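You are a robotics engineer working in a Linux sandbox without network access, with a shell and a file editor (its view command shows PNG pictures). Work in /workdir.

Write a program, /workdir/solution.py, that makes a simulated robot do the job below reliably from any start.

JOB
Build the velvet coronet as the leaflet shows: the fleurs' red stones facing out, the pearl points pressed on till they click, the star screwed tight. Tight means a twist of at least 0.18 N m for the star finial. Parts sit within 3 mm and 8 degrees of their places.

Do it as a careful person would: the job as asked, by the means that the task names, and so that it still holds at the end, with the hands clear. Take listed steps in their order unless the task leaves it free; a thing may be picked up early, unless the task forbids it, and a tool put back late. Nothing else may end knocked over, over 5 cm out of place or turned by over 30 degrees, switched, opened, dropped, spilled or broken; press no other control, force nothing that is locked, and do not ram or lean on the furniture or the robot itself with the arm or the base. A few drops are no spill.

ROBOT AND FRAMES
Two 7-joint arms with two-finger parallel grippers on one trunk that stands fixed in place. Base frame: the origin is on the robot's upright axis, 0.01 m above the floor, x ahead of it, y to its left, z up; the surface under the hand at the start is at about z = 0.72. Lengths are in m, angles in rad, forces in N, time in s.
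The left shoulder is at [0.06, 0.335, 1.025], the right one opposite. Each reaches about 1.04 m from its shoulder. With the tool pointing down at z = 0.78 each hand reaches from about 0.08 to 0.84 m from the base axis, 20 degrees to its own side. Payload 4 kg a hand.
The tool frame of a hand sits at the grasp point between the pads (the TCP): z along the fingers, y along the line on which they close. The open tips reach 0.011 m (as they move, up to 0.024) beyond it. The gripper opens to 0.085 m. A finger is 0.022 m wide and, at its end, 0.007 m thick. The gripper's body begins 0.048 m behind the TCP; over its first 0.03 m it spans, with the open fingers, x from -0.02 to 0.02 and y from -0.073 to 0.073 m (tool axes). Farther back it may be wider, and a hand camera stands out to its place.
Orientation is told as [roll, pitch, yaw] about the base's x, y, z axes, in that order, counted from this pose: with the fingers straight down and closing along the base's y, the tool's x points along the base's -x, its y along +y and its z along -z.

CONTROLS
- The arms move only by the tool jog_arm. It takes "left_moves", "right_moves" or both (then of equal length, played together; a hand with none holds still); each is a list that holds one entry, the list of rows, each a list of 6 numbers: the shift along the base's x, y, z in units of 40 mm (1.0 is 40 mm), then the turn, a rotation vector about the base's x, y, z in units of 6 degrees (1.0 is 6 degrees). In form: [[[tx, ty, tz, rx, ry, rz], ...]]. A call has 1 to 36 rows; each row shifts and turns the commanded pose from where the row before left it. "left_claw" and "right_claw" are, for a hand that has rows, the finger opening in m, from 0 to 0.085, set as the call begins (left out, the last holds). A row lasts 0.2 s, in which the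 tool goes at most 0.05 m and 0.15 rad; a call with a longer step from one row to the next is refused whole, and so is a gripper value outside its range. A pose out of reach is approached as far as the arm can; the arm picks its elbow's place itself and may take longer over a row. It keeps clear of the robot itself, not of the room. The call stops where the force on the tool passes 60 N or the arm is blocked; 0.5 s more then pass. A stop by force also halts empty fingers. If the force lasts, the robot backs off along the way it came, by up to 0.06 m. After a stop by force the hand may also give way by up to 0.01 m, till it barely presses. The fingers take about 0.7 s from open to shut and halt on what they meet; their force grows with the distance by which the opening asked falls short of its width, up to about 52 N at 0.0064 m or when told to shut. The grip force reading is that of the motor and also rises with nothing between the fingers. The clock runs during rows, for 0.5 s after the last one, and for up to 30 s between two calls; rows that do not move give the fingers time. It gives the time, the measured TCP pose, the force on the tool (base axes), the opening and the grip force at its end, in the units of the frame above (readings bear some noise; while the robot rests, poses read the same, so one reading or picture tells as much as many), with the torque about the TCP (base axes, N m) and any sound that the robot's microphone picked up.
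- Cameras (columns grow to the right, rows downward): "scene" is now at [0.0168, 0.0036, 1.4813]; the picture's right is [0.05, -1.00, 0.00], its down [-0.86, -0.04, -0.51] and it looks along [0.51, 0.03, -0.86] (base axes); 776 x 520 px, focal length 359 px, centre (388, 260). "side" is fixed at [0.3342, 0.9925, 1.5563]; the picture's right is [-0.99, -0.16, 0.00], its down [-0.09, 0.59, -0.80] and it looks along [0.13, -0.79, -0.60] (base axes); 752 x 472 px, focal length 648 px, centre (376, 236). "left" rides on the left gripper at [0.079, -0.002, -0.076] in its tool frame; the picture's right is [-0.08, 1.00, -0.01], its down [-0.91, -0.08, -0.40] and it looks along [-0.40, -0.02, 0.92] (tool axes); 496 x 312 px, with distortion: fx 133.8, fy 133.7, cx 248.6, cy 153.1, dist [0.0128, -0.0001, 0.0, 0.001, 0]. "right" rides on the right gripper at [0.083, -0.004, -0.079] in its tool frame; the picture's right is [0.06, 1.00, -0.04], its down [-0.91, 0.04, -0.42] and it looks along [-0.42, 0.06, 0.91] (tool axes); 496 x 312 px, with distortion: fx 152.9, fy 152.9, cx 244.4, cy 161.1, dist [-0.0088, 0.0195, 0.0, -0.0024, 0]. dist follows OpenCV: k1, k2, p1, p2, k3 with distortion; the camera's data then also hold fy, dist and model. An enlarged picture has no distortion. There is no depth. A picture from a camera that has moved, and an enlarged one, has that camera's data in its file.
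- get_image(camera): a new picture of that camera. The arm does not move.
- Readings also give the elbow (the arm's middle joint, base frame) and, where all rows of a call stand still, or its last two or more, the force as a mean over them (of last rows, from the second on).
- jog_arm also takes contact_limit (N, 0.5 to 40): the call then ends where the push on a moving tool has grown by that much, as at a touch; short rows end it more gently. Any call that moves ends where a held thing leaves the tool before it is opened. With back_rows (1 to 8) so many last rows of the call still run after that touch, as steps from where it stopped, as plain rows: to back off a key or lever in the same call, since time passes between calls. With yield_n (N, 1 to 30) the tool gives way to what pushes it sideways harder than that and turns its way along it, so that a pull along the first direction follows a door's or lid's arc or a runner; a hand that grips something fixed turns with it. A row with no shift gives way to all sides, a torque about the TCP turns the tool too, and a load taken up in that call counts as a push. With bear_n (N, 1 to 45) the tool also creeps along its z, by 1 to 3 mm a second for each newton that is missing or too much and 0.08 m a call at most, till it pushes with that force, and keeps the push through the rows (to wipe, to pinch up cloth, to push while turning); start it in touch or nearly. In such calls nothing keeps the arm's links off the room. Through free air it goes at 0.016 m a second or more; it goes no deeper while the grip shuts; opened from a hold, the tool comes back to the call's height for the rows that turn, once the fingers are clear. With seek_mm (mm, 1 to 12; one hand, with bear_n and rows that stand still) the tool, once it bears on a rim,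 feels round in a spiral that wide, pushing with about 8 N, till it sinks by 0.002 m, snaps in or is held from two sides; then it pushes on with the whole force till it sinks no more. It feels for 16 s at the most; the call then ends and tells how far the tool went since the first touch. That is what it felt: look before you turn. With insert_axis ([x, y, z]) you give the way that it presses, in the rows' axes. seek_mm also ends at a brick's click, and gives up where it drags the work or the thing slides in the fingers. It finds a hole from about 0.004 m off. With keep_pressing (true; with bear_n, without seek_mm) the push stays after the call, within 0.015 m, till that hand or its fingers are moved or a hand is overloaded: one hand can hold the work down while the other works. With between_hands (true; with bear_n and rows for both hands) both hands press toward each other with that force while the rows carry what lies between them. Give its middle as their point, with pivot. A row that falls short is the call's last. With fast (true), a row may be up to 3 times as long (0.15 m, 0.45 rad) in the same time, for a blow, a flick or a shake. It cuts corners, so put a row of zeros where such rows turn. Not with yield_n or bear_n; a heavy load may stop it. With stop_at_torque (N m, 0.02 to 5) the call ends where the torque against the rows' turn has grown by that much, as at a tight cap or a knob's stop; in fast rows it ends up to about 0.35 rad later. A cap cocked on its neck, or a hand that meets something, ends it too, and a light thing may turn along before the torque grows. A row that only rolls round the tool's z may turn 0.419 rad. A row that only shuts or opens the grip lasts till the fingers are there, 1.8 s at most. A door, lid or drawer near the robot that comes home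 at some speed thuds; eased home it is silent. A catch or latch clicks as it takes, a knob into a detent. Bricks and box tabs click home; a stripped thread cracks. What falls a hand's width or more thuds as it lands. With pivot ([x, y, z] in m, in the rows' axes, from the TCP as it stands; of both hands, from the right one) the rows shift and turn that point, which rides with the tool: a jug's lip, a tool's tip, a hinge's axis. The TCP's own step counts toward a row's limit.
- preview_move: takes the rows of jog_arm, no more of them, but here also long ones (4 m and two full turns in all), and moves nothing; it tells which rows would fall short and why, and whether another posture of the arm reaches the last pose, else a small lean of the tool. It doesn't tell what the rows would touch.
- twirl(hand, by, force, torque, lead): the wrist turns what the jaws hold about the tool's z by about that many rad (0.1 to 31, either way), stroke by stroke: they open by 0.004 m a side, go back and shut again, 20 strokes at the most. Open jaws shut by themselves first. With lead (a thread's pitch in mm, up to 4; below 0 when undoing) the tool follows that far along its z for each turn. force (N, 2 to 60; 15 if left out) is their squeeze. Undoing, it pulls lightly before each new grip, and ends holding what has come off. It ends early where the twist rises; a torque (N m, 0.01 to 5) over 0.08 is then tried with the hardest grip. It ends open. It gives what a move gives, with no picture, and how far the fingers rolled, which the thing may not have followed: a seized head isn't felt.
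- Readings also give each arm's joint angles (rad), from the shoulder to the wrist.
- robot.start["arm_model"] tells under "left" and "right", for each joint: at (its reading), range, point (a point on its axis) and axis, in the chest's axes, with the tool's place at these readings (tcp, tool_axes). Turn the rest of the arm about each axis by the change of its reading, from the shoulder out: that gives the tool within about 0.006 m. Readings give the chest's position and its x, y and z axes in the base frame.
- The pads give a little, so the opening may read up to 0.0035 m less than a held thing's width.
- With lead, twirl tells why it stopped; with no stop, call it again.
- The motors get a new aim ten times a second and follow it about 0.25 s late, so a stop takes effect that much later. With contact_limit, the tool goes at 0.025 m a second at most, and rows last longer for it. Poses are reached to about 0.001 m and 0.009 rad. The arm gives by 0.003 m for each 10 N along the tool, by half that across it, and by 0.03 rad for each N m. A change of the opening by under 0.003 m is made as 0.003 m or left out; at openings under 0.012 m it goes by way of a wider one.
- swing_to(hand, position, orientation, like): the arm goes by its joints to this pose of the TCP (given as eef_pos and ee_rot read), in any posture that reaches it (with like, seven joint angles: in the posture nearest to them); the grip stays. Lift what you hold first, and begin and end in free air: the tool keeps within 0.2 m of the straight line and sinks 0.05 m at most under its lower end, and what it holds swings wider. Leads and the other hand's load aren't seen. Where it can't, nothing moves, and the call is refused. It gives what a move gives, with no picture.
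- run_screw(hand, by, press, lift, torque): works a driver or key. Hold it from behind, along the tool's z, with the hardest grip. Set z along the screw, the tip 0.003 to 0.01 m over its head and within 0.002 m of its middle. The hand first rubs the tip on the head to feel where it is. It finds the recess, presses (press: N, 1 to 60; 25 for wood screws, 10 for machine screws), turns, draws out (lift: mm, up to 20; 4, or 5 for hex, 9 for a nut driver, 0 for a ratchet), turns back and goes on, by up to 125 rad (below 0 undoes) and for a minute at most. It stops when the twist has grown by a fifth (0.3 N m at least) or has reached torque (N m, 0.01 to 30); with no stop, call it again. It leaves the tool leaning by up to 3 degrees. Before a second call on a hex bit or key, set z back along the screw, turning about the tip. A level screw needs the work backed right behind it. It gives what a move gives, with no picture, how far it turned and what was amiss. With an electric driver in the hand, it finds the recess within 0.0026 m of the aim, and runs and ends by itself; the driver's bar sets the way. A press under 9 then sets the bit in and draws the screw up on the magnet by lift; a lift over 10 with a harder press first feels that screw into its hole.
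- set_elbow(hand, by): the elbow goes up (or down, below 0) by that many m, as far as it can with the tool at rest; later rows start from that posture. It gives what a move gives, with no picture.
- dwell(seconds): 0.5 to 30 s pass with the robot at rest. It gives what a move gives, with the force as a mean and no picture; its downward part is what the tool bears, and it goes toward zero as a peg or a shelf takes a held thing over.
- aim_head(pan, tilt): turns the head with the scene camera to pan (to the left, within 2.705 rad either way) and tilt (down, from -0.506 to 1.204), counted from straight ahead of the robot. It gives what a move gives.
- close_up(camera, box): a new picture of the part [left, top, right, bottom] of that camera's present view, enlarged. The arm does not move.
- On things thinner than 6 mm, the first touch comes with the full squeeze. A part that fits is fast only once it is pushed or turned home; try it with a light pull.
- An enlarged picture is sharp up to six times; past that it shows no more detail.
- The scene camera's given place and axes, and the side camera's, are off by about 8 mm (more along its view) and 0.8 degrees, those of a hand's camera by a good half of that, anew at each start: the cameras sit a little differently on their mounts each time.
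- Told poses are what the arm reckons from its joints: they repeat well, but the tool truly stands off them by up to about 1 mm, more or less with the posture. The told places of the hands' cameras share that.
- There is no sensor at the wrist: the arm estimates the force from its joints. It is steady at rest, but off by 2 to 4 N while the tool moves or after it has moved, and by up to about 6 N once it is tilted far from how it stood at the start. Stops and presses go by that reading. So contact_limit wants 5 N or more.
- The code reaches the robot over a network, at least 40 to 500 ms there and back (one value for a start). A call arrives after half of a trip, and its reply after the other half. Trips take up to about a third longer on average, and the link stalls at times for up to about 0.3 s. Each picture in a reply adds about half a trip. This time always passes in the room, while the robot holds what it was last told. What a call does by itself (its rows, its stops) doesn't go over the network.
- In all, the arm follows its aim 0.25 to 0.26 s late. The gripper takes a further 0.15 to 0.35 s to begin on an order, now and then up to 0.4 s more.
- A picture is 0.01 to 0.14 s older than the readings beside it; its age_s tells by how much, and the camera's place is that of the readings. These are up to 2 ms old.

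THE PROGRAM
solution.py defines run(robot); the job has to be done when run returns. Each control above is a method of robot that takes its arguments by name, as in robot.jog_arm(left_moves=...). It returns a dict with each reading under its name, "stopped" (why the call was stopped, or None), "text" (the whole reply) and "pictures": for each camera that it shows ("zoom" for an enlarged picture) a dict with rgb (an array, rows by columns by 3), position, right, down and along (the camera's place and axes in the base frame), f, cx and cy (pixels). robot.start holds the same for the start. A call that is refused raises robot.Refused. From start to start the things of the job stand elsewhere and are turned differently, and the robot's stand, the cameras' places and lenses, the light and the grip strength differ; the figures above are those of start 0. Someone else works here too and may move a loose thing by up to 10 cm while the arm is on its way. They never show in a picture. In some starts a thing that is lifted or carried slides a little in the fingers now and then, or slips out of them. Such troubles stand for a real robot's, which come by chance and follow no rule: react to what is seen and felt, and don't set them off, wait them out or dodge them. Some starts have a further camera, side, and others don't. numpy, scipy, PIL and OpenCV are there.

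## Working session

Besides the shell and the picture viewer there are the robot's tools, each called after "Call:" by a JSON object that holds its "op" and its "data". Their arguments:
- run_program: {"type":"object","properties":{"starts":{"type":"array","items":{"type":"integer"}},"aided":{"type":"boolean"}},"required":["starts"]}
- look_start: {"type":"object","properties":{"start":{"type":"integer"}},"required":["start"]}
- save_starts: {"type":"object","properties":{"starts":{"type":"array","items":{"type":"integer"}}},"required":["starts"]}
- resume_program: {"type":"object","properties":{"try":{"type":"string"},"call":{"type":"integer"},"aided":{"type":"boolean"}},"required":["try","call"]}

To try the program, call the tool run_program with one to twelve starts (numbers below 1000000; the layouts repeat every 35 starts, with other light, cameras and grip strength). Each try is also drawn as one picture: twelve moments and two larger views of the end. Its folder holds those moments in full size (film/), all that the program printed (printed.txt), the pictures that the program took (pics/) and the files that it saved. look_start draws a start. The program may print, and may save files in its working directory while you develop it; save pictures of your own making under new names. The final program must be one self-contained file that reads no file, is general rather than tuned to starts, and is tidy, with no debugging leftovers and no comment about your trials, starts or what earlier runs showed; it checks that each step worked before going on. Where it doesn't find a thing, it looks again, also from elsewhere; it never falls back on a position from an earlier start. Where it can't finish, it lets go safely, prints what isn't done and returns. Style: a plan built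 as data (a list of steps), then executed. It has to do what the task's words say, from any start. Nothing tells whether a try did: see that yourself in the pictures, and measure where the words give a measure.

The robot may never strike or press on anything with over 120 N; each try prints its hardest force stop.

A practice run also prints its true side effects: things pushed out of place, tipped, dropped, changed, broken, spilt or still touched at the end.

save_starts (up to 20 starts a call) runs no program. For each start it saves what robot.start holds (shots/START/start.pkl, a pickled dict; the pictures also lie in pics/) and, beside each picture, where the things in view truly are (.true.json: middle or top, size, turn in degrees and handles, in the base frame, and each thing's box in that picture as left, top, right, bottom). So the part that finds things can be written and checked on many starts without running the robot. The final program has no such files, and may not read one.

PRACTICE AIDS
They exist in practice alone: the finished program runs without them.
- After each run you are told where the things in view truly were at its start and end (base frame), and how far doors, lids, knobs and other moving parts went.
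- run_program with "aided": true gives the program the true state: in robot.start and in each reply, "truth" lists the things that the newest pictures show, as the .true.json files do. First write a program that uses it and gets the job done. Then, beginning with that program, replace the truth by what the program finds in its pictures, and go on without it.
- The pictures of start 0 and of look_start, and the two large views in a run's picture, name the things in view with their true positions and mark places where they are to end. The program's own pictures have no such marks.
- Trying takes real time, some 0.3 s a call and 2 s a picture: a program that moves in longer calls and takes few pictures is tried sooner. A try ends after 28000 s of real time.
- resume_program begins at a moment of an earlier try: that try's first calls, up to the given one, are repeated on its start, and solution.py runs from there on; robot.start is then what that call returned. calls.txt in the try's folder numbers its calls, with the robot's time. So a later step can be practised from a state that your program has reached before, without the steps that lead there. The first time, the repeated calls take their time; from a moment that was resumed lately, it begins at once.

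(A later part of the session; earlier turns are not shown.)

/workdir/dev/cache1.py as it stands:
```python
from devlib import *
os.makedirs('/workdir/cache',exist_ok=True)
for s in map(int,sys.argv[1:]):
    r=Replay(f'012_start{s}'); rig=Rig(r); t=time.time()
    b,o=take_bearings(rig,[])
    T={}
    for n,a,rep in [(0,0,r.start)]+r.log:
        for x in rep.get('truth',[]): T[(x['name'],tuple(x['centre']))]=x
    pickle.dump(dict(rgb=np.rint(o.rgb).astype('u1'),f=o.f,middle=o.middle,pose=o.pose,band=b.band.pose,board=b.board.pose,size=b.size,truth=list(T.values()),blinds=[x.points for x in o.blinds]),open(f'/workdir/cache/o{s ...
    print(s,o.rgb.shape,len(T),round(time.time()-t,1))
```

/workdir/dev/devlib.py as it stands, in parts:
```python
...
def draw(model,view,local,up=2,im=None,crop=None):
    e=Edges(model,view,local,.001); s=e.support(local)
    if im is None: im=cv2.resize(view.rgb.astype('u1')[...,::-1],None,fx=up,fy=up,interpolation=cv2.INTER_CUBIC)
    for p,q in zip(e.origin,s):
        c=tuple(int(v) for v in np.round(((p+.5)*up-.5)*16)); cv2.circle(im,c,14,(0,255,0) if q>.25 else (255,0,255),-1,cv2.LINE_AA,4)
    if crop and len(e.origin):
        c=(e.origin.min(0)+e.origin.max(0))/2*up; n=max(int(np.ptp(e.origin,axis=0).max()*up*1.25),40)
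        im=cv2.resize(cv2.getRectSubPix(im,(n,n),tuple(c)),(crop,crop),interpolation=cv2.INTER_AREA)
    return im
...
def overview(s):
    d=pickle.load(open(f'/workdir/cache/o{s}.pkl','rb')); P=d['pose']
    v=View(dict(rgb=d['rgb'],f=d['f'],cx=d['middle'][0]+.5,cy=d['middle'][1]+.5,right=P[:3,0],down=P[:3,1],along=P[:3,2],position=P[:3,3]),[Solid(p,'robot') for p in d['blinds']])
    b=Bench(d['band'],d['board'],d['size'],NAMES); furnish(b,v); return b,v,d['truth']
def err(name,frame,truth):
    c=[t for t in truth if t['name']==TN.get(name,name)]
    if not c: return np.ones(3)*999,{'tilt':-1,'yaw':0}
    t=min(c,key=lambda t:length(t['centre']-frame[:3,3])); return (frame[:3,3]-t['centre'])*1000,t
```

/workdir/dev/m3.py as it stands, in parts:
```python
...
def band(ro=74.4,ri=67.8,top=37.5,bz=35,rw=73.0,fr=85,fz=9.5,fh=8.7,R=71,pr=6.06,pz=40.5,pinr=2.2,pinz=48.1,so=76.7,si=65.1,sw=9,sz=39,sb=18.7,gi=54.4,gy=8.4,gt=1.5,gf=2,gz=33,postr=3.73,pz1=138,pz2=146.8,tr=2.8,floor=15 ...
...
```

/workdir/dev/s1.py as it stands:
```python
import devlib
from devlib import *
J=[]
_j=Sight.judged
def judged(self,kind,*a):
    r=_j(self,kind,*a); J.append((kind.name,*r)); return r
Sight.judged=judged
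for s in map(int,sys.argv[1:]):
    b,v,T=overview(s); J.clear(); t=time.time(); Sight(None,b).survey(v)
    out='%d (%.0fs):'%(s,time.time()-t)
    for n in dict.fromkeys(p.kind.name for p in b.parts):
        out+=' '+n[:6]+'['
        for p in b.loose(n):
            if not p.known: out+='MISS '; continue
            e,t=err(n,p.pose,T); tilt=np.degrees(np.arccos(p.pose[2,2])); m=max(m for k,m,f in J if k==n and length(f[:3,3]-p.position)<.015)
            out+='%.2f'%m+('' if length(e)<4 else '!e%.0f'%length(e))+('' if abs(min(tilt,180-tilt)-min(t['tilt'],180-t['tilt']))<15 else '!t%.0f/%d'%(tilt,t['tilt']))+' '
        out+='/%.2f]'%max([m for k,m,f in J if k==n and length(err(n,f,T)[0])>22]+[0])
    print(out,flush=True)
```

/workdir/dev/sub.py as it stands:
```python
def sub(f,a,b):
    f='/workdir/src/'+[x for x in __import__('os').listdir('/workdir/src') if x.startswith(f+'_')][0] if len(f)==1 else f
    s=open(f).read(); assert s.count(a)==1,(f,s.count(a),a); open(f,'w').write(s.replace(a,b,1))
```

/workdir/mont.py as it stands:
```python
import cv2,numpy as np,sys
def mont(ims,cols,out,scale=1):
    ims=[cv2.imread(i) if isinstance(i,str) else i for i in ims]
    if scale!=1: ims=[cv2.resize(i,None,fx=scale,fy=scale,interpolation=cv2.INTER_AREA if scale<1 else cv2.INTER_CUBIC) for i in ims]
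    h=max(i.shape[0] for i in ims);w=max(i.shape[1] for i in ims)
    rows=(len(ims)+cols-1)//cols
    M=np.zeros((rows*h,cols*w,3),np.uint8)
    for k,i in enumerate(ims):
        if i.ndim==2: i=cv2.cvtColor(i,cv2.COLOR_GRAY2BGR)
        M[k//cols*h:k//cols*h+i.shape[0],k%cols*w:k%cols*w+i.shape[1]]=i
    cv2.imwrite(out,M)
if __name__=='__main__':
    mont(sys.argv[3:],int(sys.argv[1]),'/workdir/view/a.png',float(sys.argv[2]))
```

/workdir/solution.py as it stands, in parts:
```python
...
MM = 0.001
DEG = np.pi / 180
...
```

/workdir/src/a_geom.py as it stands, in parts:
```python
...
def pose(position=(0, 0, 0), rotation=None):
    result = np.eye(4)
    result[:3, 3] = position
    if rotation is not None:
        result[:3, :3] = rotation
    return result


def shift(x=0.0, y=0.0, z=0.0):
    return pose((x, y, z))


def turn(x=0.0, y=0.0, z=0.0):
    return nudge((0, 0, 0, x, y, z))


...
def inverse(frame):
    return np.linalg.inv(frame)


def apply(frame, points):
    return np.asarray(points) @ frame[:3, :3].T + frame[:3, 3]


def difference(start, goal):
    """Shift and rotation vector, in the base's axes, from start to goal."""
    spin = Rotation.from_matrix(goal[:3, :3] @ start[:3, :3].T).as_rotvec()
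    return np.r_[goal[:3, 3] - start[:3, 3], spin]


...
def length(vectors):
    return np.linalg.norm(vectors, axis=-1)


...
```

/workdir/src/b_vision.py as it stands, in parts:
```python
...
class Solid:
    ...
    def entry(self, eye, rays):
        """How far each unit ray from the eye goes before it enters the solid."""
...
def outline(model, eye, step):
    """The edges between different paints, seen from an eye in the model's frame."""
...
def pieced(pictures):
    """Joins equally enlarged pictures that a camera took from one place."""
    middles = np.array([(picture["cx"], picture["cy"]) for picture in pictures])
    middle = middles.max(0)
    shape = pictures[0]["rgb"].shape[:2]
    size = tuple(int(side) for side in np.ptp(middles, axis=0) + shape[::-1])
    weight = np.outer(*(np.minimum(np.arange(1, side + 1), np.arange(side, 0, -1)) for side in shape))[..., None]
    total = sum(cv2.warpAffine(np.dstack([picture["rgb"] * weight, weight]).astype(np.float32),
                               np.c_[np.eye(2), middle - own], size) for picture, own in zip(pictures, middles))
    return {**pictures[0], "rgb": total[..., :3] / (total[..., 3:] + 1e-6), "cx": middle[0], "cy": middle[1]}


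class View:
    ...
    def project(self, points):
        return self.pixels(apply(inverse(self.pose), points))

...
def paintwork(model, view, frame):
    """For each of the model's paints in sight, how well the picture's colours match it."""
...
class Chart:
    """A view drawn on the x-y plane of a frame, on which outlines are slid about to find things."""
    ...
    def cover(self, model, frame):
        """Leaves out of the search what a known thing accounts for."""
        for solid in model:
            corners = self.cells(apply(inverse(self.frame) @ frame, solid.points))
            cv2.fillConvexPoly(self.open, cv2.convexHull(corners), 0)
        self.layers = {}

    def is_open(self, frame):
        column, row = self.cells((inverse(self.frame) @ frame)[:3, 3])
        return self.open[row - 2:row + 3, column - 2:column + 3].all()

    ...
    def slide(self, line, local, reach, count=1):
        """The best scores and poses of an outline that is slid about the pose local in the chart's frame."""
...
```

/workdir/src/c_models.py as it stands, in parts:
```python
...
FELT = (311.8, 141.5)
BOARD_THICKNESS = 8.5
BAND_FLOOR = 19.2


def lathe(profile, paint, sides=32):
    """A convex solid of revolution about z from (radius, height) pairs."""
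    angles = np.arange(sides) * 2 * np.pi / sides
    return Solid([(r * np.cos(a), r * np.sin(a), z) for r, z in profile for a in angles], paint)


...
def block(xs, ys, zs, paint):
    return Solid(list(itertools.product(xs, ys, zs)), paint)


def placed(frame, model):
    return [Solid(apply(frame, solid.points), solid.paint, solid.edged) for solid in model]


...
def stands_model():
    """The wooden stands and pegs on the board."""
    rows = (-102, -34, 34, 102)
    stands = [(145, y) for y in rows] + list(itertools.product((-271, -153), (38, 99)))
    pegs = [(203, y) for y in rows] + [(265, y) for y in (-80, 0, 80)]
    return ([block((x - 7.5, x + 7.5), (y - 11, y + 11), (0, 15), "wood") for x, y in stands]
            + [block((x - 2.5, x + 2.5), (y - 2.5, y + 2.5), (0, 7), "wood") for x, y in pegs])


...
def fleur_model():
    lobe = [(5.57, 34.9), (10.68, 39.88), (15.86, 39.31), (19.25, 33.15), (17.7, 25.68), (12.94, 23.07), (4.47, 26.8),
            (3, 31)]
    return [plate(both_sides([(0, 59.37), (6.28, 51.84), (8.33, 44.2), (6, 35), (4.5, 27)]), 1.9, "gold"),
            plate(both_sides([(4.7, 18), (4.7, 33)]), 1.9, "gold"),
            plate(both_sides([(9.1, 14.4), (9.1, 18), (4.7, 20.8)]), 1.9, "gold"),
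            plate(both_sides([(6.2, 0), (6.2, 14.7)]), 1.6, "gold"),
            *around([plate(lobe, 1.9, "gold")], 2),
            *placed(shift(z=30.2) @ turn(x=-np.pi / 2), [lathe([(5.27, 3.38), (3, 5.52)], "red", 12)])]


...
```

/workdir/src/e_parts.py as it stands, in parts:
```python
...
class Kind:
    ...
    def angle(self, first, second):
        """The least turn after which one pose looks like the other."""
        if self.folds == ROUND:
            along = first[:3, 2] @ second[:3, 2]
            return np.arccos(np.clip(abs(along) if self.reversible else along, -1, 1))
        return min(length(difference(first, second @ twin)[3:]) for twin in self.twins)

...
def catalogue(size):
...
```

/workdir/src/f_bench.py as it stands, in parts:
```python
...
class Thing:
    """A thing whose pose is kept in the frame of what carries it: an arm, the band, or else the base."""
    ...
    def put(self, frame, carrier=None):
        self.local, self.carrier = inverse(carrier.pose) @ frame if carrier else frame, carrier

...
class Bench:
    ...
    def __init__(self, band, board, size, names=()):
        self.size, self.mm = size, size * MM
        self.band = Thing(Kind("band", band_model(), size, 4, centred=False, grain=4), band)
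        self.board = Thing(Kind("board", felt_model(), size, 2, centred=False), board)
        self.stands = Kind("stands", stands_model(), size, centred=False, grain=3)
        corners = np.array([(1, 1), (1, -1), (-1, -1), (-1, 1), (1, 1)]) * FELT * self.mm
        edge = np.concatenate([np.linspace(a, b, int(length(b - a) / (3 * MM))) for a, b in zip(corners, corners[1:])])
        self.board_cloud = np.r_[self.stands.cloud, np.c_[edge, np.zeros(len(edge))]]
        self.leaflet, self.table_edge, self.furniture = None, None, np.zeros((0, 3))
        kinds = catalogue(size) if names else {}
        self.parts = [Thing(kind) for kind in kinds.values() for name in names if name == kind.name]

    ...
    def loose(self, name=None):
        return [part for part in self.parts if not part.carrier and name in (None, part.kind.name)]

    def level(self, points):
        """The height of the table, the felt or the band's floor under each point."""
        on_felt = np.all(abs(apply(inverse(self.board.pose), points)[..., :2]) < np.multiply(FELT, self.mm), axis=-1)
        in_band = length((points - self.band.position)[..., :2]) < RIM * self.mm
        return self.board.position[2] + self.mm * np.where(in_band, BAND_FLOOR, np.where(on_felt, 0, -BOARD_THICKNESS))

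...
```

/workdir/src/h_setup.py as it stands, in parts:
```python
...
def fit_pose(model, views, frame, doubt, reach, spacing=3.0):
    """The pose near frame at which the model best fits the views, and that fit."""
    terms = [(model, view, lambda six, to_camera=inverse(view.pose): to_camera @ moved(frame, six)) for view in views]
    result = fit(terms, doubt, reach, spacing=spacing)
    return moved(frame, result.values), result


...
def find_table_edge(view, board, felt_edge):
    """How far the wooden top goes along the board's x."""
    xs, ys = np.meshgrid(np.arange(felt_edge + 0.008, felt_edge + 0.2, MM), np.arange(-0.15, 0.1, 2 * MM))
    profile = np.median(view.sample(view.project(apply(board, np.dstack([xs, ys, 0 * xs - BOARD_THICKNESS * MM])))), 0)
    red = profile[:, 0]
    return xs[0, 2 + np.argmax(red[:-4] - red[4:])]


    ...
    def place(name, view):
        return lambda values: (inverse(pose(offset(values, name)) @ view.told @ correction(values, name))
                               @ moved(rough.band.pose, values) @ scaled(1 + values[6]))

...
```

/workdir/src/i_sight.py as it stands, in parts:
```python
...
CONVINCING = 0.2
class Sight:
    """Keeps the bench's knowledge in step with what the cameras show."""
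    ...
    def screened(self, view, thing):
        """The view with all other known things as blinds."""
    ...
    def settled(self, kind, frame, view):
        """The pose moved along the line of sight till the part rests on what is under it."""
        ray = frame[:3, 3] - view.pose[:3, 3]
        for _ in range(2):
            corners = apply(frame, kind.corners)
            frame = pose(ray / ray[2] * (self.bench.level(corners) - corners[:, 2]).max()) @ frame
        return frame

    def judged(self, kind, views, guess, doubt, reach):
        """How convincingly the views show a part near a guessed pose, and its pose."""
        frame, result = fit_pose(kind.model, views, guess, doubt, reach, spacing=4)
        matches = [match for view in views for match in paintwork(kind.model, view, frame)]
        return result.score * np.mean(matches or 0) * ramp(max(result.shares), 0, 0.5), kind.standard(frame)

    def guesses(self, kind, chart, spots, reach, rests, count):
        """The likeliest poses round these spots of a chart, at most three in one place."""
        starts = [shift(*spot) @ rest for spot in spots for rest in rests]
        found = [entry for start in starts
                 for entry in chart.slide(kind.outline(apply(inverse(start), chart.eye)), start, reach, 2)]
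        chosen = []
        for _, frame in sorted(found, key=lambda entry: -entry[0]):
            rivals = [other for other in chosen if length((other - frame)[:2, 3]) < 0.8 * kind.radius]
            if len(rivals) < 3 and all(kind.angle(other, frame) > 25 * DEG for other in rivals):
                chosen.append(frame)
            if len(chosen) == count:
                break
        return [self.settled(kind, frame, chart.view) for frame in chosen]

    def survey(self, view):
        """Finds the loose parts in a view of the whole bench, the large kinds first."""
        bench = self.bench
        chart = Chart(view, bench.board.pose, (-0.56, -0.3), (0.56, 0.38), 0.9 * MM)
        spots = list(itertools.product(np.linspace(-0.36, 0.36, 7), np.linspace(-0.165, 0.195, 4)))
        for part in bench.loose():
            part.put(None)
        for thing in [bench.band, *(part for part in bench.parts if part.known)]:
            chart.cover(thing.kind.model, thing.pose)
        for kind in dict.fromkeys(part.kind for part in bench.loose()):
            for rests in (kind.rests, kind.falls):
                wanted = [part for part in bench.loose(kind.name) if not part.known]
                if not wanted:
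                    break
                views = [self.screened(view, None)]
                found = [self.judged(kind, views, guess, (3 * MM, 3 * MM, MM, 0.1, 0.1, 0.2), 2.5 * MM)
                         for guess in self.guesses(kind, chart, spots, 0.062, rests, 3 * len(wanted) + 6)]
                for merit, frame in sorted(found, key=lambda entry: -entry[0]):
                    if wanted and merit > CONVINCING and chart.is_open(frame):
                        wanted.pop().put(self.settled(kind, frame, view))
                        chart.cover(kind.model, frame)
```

```bash
cd /workdir/dev; cat > s2.py <<'EOF'
from devlib import *
ims=[]
for s in map(int,sys.argv[1:]):
    b,v,T=overview(s); k=b.loose('fleur')[0].kind; S=Sight(None,b); vs=S.screened(v,None)
    for t in T:
        if t['name']!='gold fleur': continue
        g=pose(t['centre'])@turn(z=t['yaw']*DEG); g=S.settled(k,g,v)
        m,f=S.judged(k,[vs],g,(3*MM,3*MM,MM,.1,.1,.2),2.5*MM); r=fit_pose(k.model,[vs],f,[1e-5]*6,.5*MM)[1]
        print(s,round(m,2),np.round(r.scores,2),np.round(r.shares,2),np.round(paintwork(k.model,vs,f),2),(difference(g,f)*[1e3,1e3,1e3,57,57,57]).round(1))
        ims.append(draw(k.model,vs,inverse(v.pose)@f,crop=250))
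mont(ims,4,'../view/a.png')
EOF
python3 s2.py 0 1 3
```

```text
0 0.02 [0.09] [0.86] [0.11 0.48] [  0.8   1.7   0.  -10.6  -2.7  -1.9]
0 0.02 [0.1] [0.88] [0.   0.44] [ 2.1 -1.7  0.2 -2.   1.7  0.3]
0 0.02 [0.1] [0.87] [0.   0.47] [ 1.3 -1.2  0.1 -3.6 -3.6 -1.4]
0 0.02 [0.09] [0.88] [0.   0.46] [-0.1 -1.1  0.  -3.2 -1.5 -0.1]
1 0.02 [0.08] [1.] [0.09 0.4 ] [-2.1  1.5 -0.2 -8.4  1.6 -3.2]
1 0.03 [0.07] [0.83] [0.15 0.47] [ 0.4  0.6  0.  -5.  -1.3  8.1]
1 0.03 [0.09] [0.82] [0.25 0.4 ] [ 2.5  0.   0.2 -2.4 -5.9 -1.4]
1 0.03 [0.08] [0.83] [0.14 0.5 ] [ 0.9 -0.4  0.1  2.9  1.4  2. ]
3 0.01 [0.07] [1.] [0.01 0.34] [-1.4  0.6 -0.1 -0.3  3.3 -8. ]
3 0.03 [0.1] [0.81] [0.13 0.45] [ 0.9 -0.8 -0.   0.8 -1.3 -6.1]
3 0.02 [0.08] [0.82] [0.11 0.41] [ 1.1 -0.9 -0.  -1.4 -1.7 -4.6]
3 0.02 [0.08] [0.83] [0.   0.46] [-0.4 -2.5 -0.   9.1  0.4  2. ]
```

View /workdir/view/a.png

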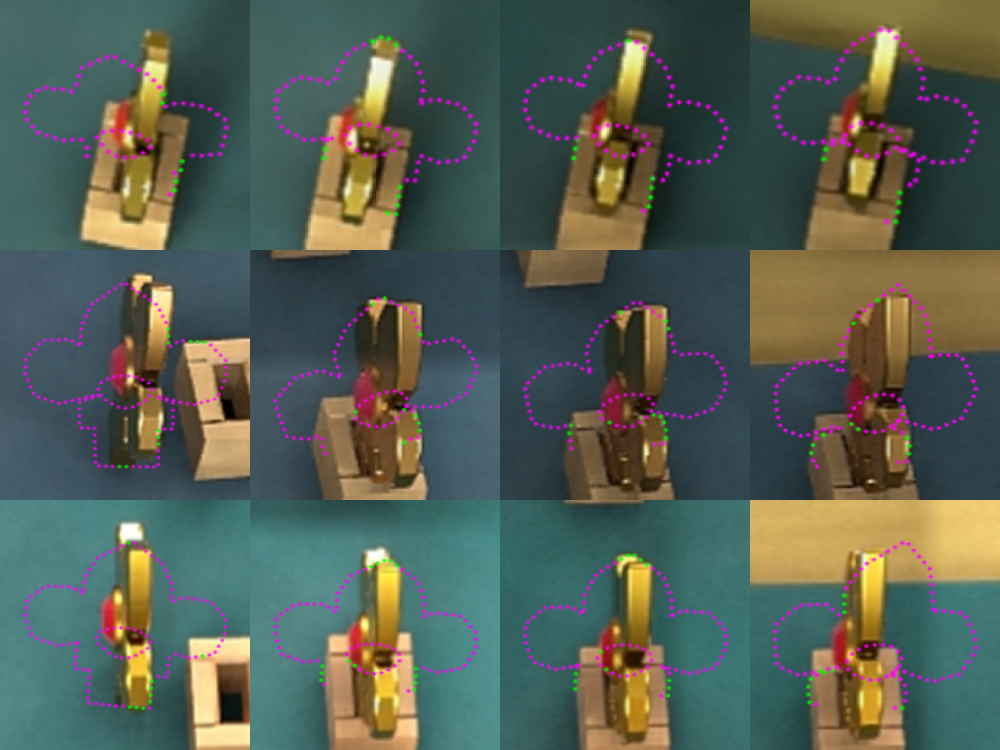

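```bash
cd /workdir/dev; sed -i "s/turn(z=t\['yaw'\]\*DEG)/turn(z=(t['yaw']+90)*DEG)/" s2.py; python3 s2.py 0 1 3
```

```text
0 0.17 [0.36] [0.78] [0.98 0.  ] [ 0.1 -1.7  0.  -0.1  0.1 -0.3]
0 0.16 [0.35] [0.77] [0.87 0.  ] [ 0.1 -0.6  0.  -0.5 -0.2 -0.5]
0 0.19 [0.42] [0.79] [0.95 0.  ] [ 1.3 -0.8  0.1 -0.6  1.2  0.4]
0 0.16 [0.38] [0.83] [0.96 0.  ] [ 0.  -0.6  0.  -0.5  0.3  0.3]
1 0.17 [0.39] [1.] [0.82 0.  ] [ 0.1 -2.2 -0.  -1.7 -3.2 -1.4]
1 0.45 [0.5] [0.71] [0.92] [ 0.1 -1.4 -0.   0.2 -0.9  0.4]
1 0.21 [0.47] [0.7] [0.88 0.  ] [ 0.7 -2.9  0.2 -1.5 -0.7 -2.6]
1 0.2 [0.41] [0.69] [0.96 0.  ] [ 0.9 -1.4  0.1 -0.4 -1.7  0.5]
3 0.2 [0.37] [1.] [0.97 0.  ] [ 0.4 -2.3 -0.  -1.2  5.3 -3.2]
3 0.16 [0.36] [0.76] [0.98 0.  ] [-0.1 -1.5  0.  -0.  -2.  -0.4]
3 0.18 [0.35] [0.78] [1. 0.] [-0.7 -3.1 -0.  -2.5  0.4 -4.1]
3 0.2 [0.4] [0.72] [0.99 0.  ] [-0.8 -0.4 -0.1  0.6 -0.5  0.1]
```

View /workdir/view/a.png

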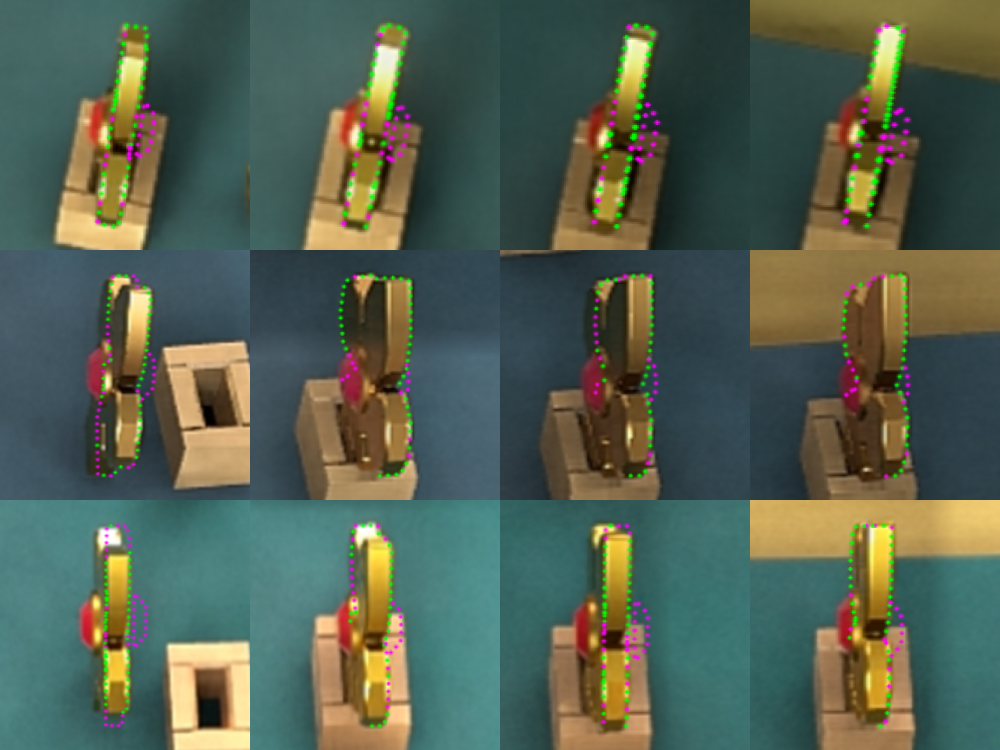

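```bash
cd /workdir/dev; sed -i "s/t\['yaw'\]+90/t['yaw']-90/" s2.py; python3 s2.py 0 1 | cut -c1-40; cat > s3.py <<'EOF'
from devlib import *
s=int(sys.argv[1]); name=sys.argv[2]
b,v,T=overview(s); k=b.loose(name)[0].kind; S=Sight(None,b); vs=S.screened(v,None)
chart = Chart(v, b.board.pose, (-0.56, -0.3), (0.56, 0.38), 0.9 * MM); chart.cover(b.band.kind.model,b.band.pose)
spots = list(itertools.product(np.linspace(-0.36, 0.36, 7), np.linspace(-0.165, 0.195, 4)))
found=[e for sp in spots for r in k.rests for st in [shift(*sp)@r] for e in chart.slide(k.outline(apply(inverse(st),chart.eye)),st,.062,2)]
found.sort(key=lambda e:-e[0]); ch=[]
for sc,f in found:
    if all(length((f-o)[:3,3])>.02 for _,o in ch): ch.append((sc,f))
    if len(ch)==16: break
ims=[]
for sc,f in ch:
    m,g=S.judged(k,[vs],S.settled(k,f,v),(3*MM,3*MM,MM,.1,.1,.2),2.5*MM)
    im=draw(k.model,vs,inverse(v.pose)@f,crop=200); cv2.putText(im,'%.2f m%.2f e%.0f'%(sc,m,length(err(name,f,T)[0])),(2,14),0,.5,(255,255,255)); ims.append(im)
mont(ims,6,'../view/a.png')
EOF
python3 s3.py 0 fleur
```

```text
0 0.31 [0.38] [0.76] [1.   0.55] [ 0.  -
0 0.23 [0.39] [0.79] [0.89 0.32] [ 0.3 -
0 0.29 [0.46] [0.79] [0.97 0.29] [ 1.  -
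0 0.24 [0.38] [0.86] [0.97 0.34] [ 0.4 -
1 0.42 [0.5] [1.] [0.78 0.9 ] [-0.  -1.3
1 0.59 [0.59] [0.74] [0.98 0.93] [ 0.1 -
1 0.57 [0.6] [0.71] [0.93 0.96] [ 0.3 -1
1 0.5 [0.48] [0.72] [0.99 0.98] [ 0.6 -1
```

View /workdir/view/a.png

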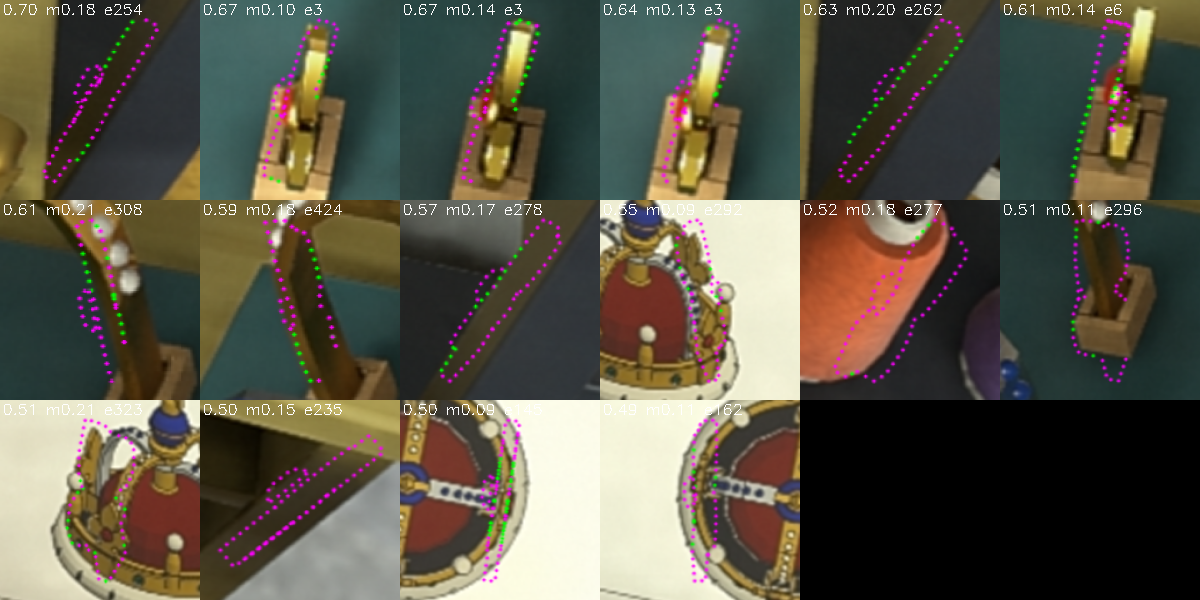

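```bash
cd /workdir/dev; cat > s4.py <<'EOF'
from devlib import *
ims=[]
for s in [0,1,2,3,4,5,6,8,12,15,19]:
    b,v,T=overview(s)
    e=[find_table_edge(v,b.board.pose@turn(z=a*DEG),FELT[i]*b.mm) for a,i in((0,0),(180,0),(-90,1))]
    print(s,np.round(e,3),end='; ')
    if s in (0,4,6,12):
        im=v.rgb.astype('u1')[...,::-1].copy()
        for m,f in((b.stands.model,b.board.pose),(b.leaflet.kind.model,b.leaflet.pose),([block((-e[1],e[0]),(-e[2],.3),(-.0087,-.0086),'w')],b.board.pose),([block((e[0]+.015,e[0]+.05),(.085,.5),(-.02,.24),'w')],b.board.pose)):
            o=outline(m,apply(inverse(f),v.pose[:3,3]),.003)
            for p in v.project(apply(f,o.points)): cv2.circle(im,tuple(int(x) for x in p),2,(255,0,255),-1)
        ims.append(cv2.resize(im,None,fx=.36,fy=.36,interpolation=cv2.INTER_AREA))
mont(ims,2,'../view/a.png')
EOF
python3 s4.py
```

```text
0 [0.394 0.354 0.187]; 1 [0.375 0.452 0.241]; 2 [0.374 0.403 0.198]; 3 [0.387 0.361 0.186]; 4 [0.375 0.374 0.247]; 5 [0.374 0.374 0.281]; 6 [0.374 0.372 0.261]; 8 [0.374 0.373 0.268]; 12 [0.383 0.369 0.27 ]; 15 [0.375 0.373 0.198]; 19 [0.377 0.371 0.18 ]; 
```

View /workdir/view/a.png

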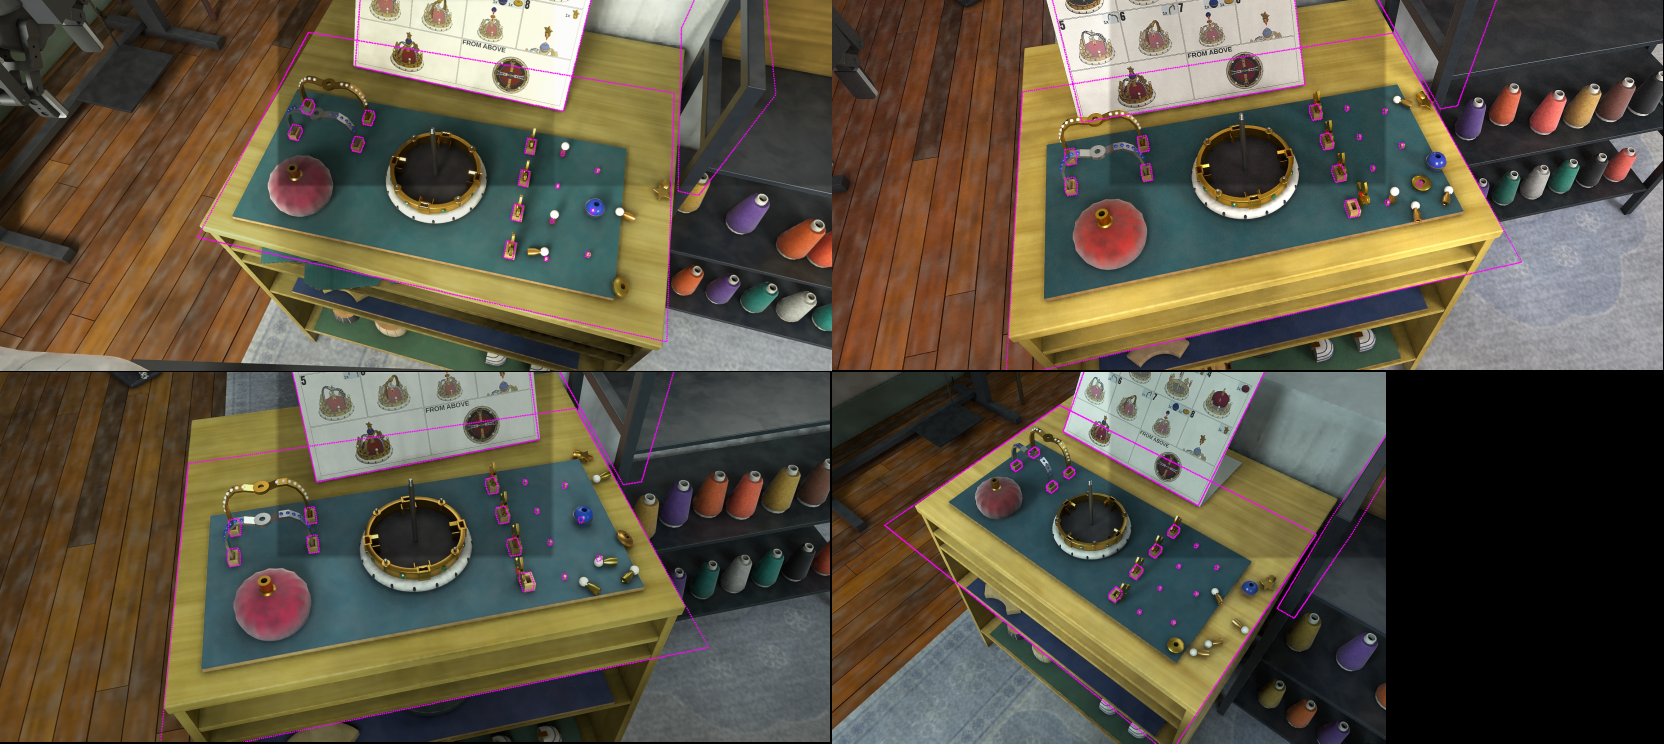

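```bash
cd /workdir/dev; python3 - <<'EOF'
from sub import sub
sub('b','''    total = sum(cv2.warpAffine(np.dstack([picture["rgb"] * weight, weight]).astype(np.float32),
                               np.c_[np.eye(2), middle - own], size) for picture, own in zip(pictures, middles))
''','''    total = np.zeros((*size[::-1], 4), np.float32)
    for picture, own in zip(pictures, middles):
        piece = cv2.warpAffine(np.dstack([picture["rgb"] * weight, weight]).astype(np.float32),
                               np.c_[np.eye(2), middle - own], size)
        seam = (total[..., 3] > 0.5) & (piece[..., 3] > 0.5)
        if seam.any():
            before, now = (np.mean(sums[seam, :3] / sums[seam, 3:], 0) + 1 for sums in (total, piece))
            piece[..., :3] *= before / now
        total += piece
''')
sub('b','Joins equally enlarged pictures that a camera took from one place.','Joins equally enlarged pictures that a camera took from one place, and evens out their exposure.')
sub('c','''    rows = (-102, -34, 34, 102)
    stands = [(145, y) for y in rows] + list(itertools.product((-271, -153), (38, 99)))
    pegs = [(203, y) for y in rows] + [(265, y) for y in (-80, 0, 80)]
''','''    stands = FLEUR_STANDS + list(itertools.product((-271, -153), (38, 99)))
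    pegs = [(203, y) for _, y in FLEUR_STANDS] + [(265, y) for y in (-80, 0, 80)]
''')
sub('c','''BAND_FLOOR = 19.2
''','''BAND_FLOOR = 19.2
FLEUR_STANDS = [(145, y) for y in (-102, -34, 34, 102)]
''')
sub('c','''            *placed(shift(z=30.2) @ turn(x=-np.pi / 2), [lathe([(5.27, 3.38), (3, 5.52)], "red", 12)])]''','''            *placed(shift(z=30.2) @ turn(x=-np.pi / 2), stone)]''')
sub('c','''            (3, 31)]
''','''            (3, 31)]
    stone = [lathe([(6.6, 1.9), (6.2, 3.4)], "gold", 12), lathe([(5.27, 3.4), (5.27, 4), (3, 6)], "red", 12)]
''')
sub('f','''    def level(self, points):''','''    def on_table(self, point):
        x, y, _ = apply(inverse(self.board.pose), point)
        across, back, _ = apply(inverse(self.leaflet.pose), point)
        return -0.42 < x < self.table_edge and -0.21 < y < 0.26 and (back < 0 or abs(across) > 0.21)

    def level(self, points):''')
sub('i','''            if len(rivals) < 3 and all(kind.angle(other, frame) > 25 * DEG for other in rivals):
                chosen.append(frame)''','''            new = len(rivals) < 3 and all(kind.angle(other, frame) > 25 * DEG for other in rivals)
            if new and self.bench.on_table(frame[:3, 3]):
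                chosen.append(frame)''')
sub('i','''        for kind in dict.fromkeys''','''        chart.cover(bench.stands.model, bench.board.pose)
        for kind in dict.fromkeys''')
sub('i','''                views = [self.screened(view, None)]
                found = [self.judged(kind, views, guess, (3 * MM, 3 * MM, MM, 0.1, 0.1, 0.2), 2.5 * MM)
                         for guess in self.guesses(kind, chart, spots, 0.062, rests, 3 * len(wanted) + 6)]
''','''                views = [self.screened(view, None)]
                guesses = self.guesses(kind, chart, spots, 0.062, rests, 3 * len(wanted) + 6) + bench.homes(kind)
                found = [self.judged(kind, views, guess, (3 * MM, 3 * MM, MM, 0.03, 0.03, 0.2), 2.5 * MM)
                         for guess in guesses]
''')
sub('f','''    def on_table(self, point):''','''    def homes(self, kind):
        """The poses that a part of this kind can have in the board's stands."""
        return [self.board.pose @ shift(x * self.mm, y * self.mm, kind.half) @ turn(z=side * np.pi / 2)
                for x, y in FLEUR_STANDS for side in (-1, 1) if kind.name == "fleur"]

    def on_table(self, point):''')
sub('/workdir/dev/cache1.py',"np.rint(o.rgb).astype('u1')","o.rgb.astype('f2')")
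EOF
export OMP_NUM_THREADS=1; (python3 cache1.py 0 1 2 3 4 5 >/dev/null; python3 s1.py 0 1 2 3 4 5) & (python3 cache1.py 6 8 12 15 19 > /dev/null; python3 s1.py 6 8 12 15 19); wait
```

```text
6 (22s): dome[0.43 /0.02] silver[0.39 /0.05] gold a[0.48 /0.05] orb[0.34 /0.07] fleur[MISS 0.28 0.40 0.43 /0.16] pearl [0.57 0.58 0.59 0.64 /0.30] star[0.33!e250!t0/100 /0.40] collar[0.52 /0.14]
0 (23s): dome[0.48 /0.03] silver[0.42 /0.05] gold a[0.55 /0.08] orb[0.27 /0.00] fleur[MISS MISS 0.20!e422!t83/0 0.22!e253 /0.22] pearl [0.45!t88/69 0.52 0.72 0.75 /0.07] star[0.62!e233!t2/100 /0.62] collar[0.49 /0.34]
8 (20s): dome[0.44 /0.06] silver[0.38 /0.03] gold a[0.45 /0.06] orb[0.36 /0.00] fleur[MISS MISS MISS 0.47!e5 /0.17] pearl [0.42!e5 0.50 0.52 0.62 /0.28] star[0.41!e184!t0/100 /0.41] collar[0.67 /0.23]
1 (19s): dome[0.51 /0.03] silver[0.39 /0.04] gold a[0.47 /0.06] orb[0.45 /0.05] fleur[MISS MISS 0.36 0.47 /0.15] pearl [0.37!t86/69 0.50 0.61 0.82 /0.45] star[0.41 /0.39] collar[0.69 /0.17]
12 (19s): dome[0.33 /0.03] silver[0.44 /0.06] gold a[0.50 /0.09] orb[0.30 /0.04] fleur[MISS 0.21!e397!t97/0 0.21!e146 0.25!e177 /0.25] pearl [0.45 0.46 0.48 0.51!e18!t1/88 /0.35] star[0.35!e232!t0/100 /0.40] collar[0.34!e651!t32/0 /0.34]
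2 (25s): dome[0.53 /0.03] silver[0.40 /0.05] gold a[0.55 /0.05] orb[0.46 /0.04] fleur[MISS MISS 0.40!e4 0.42 /0.16] pearl [0.32!e21!t89/115 0.53 0.65 0.82 /0.24] star[0.28!e622!t60/100 /0.43] collar[0.59 /0.24]
15 (21s): dome[0.39 /0.03] silver[0.44 /0.04] gold a[0.54 /0.09] orb[0.49 /0.03] fleur[MISS 0.37 0.38 0.43 /0.19] pearl [0.36 0.39 0.48!e7!t88/69 0.63 /0.21] star[0.42!e17!t5/100 /0.47] collar[0.50 /0.30]
19 (18s): dome[0.54 /0.04] silver[0.44 /0.02] gold a[0.45 /0.10] orb[0.42 /0.00] fleur[MISS MISS 0.26!e225 0.35 /0.26] pearl [0.44 0.58 0.81 0.87 /0.33] star[0.34 /0.41] collar[0.55 /0.19]
3 (24s): dome[0.41 /0.03] silver[0.49 /0.04] gold a[0.52 /0.06] orb[0.34 /0.00] fleur[MISS 0.24!e242 0.26!e247 0.38 /0.26] pearl [0.52 0.53 0.62 0.63 /0.46] star[0.43!e204!t3/100 /0.55] collar[0.68 /0.29]
4 (27s): dome[0.57 /0.04] silver[0.44 /0.04] gold a[0.54 /0.09] orb[0.47 /0.06] fleur[MISS 0.20!e307!t84/0 0.29 0.50 /0.20] pearl [0.51 0.55 0.63 0.76 /0.21] star[0.35 /0.35] collar[0.39!e135!t89/0 /0.39]
5 (25s): dome[0.44 /0.04] silver[0.46 /0.06] gold a[0.54 /0.08] orb[0.27 /0.03] fleur[MISS MISS MISS 0.33 /0.17] pearl [0.43 0.54!e14!t5/88 0.65 0.78 /0.26] star[0.52 /0.40] collar[0.52 /0.19]
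```

```bash
cd /workdir/dev; python3 - <<'EOF'
from sub import sub
s=open('../src/i_sight.py').read()
s=s[:s.index('    def survey(')]+'''    def claim(self, kind, chart, guesses):
        """Gives the best of these poses to the parts of that kind that are still missing."""
        views = [self.screened(chart.view, None)]
        found = [self.judged(kind, views, guess, (3 * MM, 3 * MM, MM, 0.03, 0.03, 0.2), 2.5 * MM) for guess in guesses]
        for merit, frame in sorted(found, key=lambda entry: -entry[0]):
            if self.bench.missing(kind) and merit > CONVINCING and chart.is_open(frame):
                self.bench.missing(kind)[0].put(self.settled(kind, frame, chart.view))
                chart.cover(kind.model, frame)

    def survey(self, view):
        """Finds the loose parts in a view of the whole bench, the large kinds first."""
        bench = self.bench
        chart = Chart(view, bench.board.pose, (-0.56, -0.3), (0.56, 0.38), 0.9 * MM)
        spots = list(itertools.product(np.linspace(-0.36, 0.36, 7), np.linspace(-0.165, 0.195, 4)))
        for part in bench.loose():
            part.put(None)
        for thing in [bench.band, *(part for part in bench.parts if part.known)]:
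            chart.cover(thing.kind.model, thing.pose)
        self.claim(bench.kinds["fleur"], chart, bench.fleur_homes())
        chart.cover(bench.stands.model, bench.board.pose)
        for kind in bench.kinds.values():
            for rests in (kind.rests, kind.falls):
                if bench.missing(kind):
                    count = 3 * len(bench.missing(kind)) + 9
                    self.claim(kind, chart, self.guesses(kind, chart, spots, 0.062, rests, count))
'''
open('../src/i_sight.py','w').write(s)
sub('f','''    def homes(self, kind):
        """The poses that a part of this kind can have in the board's stands."""
        return [self.board.pose @ shift(x * self.mm, y * self.mm, kind.half) @ turn(z=side * np.pi / 2)
                for x, y in FLEUR_STANDS for side in (-1, 1) if kind.name == "fleur"]
''','''    def missing(self, kind):
        return [part for part in self.parts if part.kind is kind and not part.known]

    def fleur_homes(self):
        """The poses that a fleur can have in the board's stands."""
        return [self.board.pose @ shift(x * self.mm, y * self.mm, self.kinds["fleur"].half) @ turn(z=side * np.pi / 2)
                for x, y in FLEUR_STANDS for side in (-1, 1)]
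''')
sub('f','''        kinds = catalogue(size) if names else {}
        self.parts = [Thing(kind) for kind in kinds.values() for name in names if name == kind.name]''','''        self.kinds = catalogue(size) if names else {}
        self.parts = [Thing(self.kinds[name]) for name in names]''')
EOF
cat >> s1.py <<'EOF'
    ims=[]
    for n in ('star','collar','pearl point','fleur'):
        k=b.kinds[n]; js=sorted([(m,length(err(n,f,T)[0]),f) for q,m,f in J if q==n],key=lambda e:-e[0])
        for sel in ([j for j in js if j[1]<22][:n=='star'],[j for j in js if j[1]>22][:1]):
            for m,e,f in sel:
                im=draw(k.model,v,inverse(v.pose)@f,crop=140); cv2.putText(im,'%d %.2f e%.0f'%(s,m,e),(2,12),0,.45,(255,255,255)); ims.append(im)
    mont(ims,5,'../view/s1_%02d.png'%s)
EOF
sed -i "s/im=cv2.resize(view.rgb.astype('u1')/im=cv2.resize(np.clip(view.rgb,0,255).astype('u1')/" devlib.py
export OMP_NUM_THREADS=1; (python3 s1.py 0 1 2 3 4 5 >/tmp/a) & (python3 s1.py 6 8 12 15 19 >/tmp/b); wait; cat /tmp/a /tmp/b | sed 's/dome.*fleur/fleur/'; cd ..; python3 mont.py 2 1 view/s1_*.png
```

```text
0 (17s): fleur[0.30 0.29 0.26 0.23 /0.00] pearl [0.75 0.72 0.52 0.45!t88/69 /0.18] dome[0.48 /0.03] silver[0.42 /0.05] gold a[0.55 /0.08] collar[0.49 /0.37] orb[0.27 /0.08] star[0.31!e591 /0.31]
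1 (20s): fleur[0.56 0.52 0.45 0.36 /0.12] pearl [0.82 0.61 0.50 0.37!t86/69 /0.45] dome[0.51 /0.03] silver[0.39 /0.04] gold a[0.47 /0.12] collar[0.69 /0.22] orb[0.45 /0.05] star[0.41 /0.35]
2 (20s): fleur[0.47 0.41 0.37 0.42 /0.15] pearl [0.82 0.65 0.53 0.32!e21!t89/115 /0.22] dome[0.53 /0.03] silver[0.40 /0.05] gold a[0.55 /0.07] collar[0.59 /0.29] orb[0.46 /0.04] star[0.26!e526 /0.33]
3 (21s): fleur[0.42 0.34 0.32 0.38 /0.26] pearl [0.63 0.62 0.53 0.52 /0.46] dome[0.41 /0.03] silver[0.49 /0.04] gold a[0.52 /0.07] collar[0.68 /0.29] orb[0.34 /0.06] star[0.25!e319!t2/100 /0.37]
4 (19s): fleur[0.56 0.49 0.29 0.50 /0.20] pearl [0.76 0.63 0.55 0.51 /0.21] dome[0.57 /0.04] silver[0.44 /0.04] gold a[0.54 /0.09] collar[0.22!e497 /0.22] orb[0.47 /0.06] star[0.35 /0.23]
5 (19s): fleur[0.45 0.44 0.41 0.33 /0.00] pearl [0.78 0.65 0.54!e14!t5/88 0.43 /0.26] dome[0.44 /0.04] silver[0.46 /0.06] gold a[0.54 /0.08] collar[0.52 /0.21] orb[0.27 /0.04] star[0.52 /0.55]
6 (21s): fleur[0.55 0.43 0.28 0.40 /0.14] pearl [0.64 0.59 0.58 0.57 /0.30] dome[0.43 /0.03] silver[0.39 /0.05] gold a[0.48 /0.12] collar[0.52 /0.22] orb[0.34 /0.07] star[0.30!e204!t3/100 /0.30]
8 (24s): fleur[0.46 0.43 0.40 MISS /0.17] pearl [0.62 0.52 0.50 0.42!e5 /0.30] dome[0.44 /0.06] silver[0.38 /0.05] gold a[0.45 /0.06] collar[0.67 /0.23] orb[0.36 /0.07] star[0.29!e11 /0.25]
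12 (21s): fleur[0.49 0.48 0.44 0.25!e177 /0.25] pearl [0.51!e18!t1/88 0.48 0.46 0.45 /0.30] dome[0.33 /0.03] silver[0.44 /0.06] gold a[0.50 /0.09] collar[0.70 /0.30] orb[0.30 /0.04] star[0.31!e591 /0.31]
15 (18s): fleur[0.38 0.38 0.36 0.43 /0.19] pearl [0.63 0.48!e7!t88/69 0.39 0.36 /0.21] dome[0.39 /0.03] silver[0.44 /0.04] gold a[0.54 /0.09] collar[0.50 /0.30] orb[0.49 /0.04] star[0.42!e17!t5/100 /0.26]
19 (20s): fleur[0.63 0.53 0.50 0.35 /0.26] pearl [0.87 0.81 0.58 0.44 /0.33] dome[0.54 /0.04] silver[0.44 /0.02] gold a[0.45 /0.10] collar[0.55 /0.26] orb[0.42 /0.04] star[0.34 /0.24]
```

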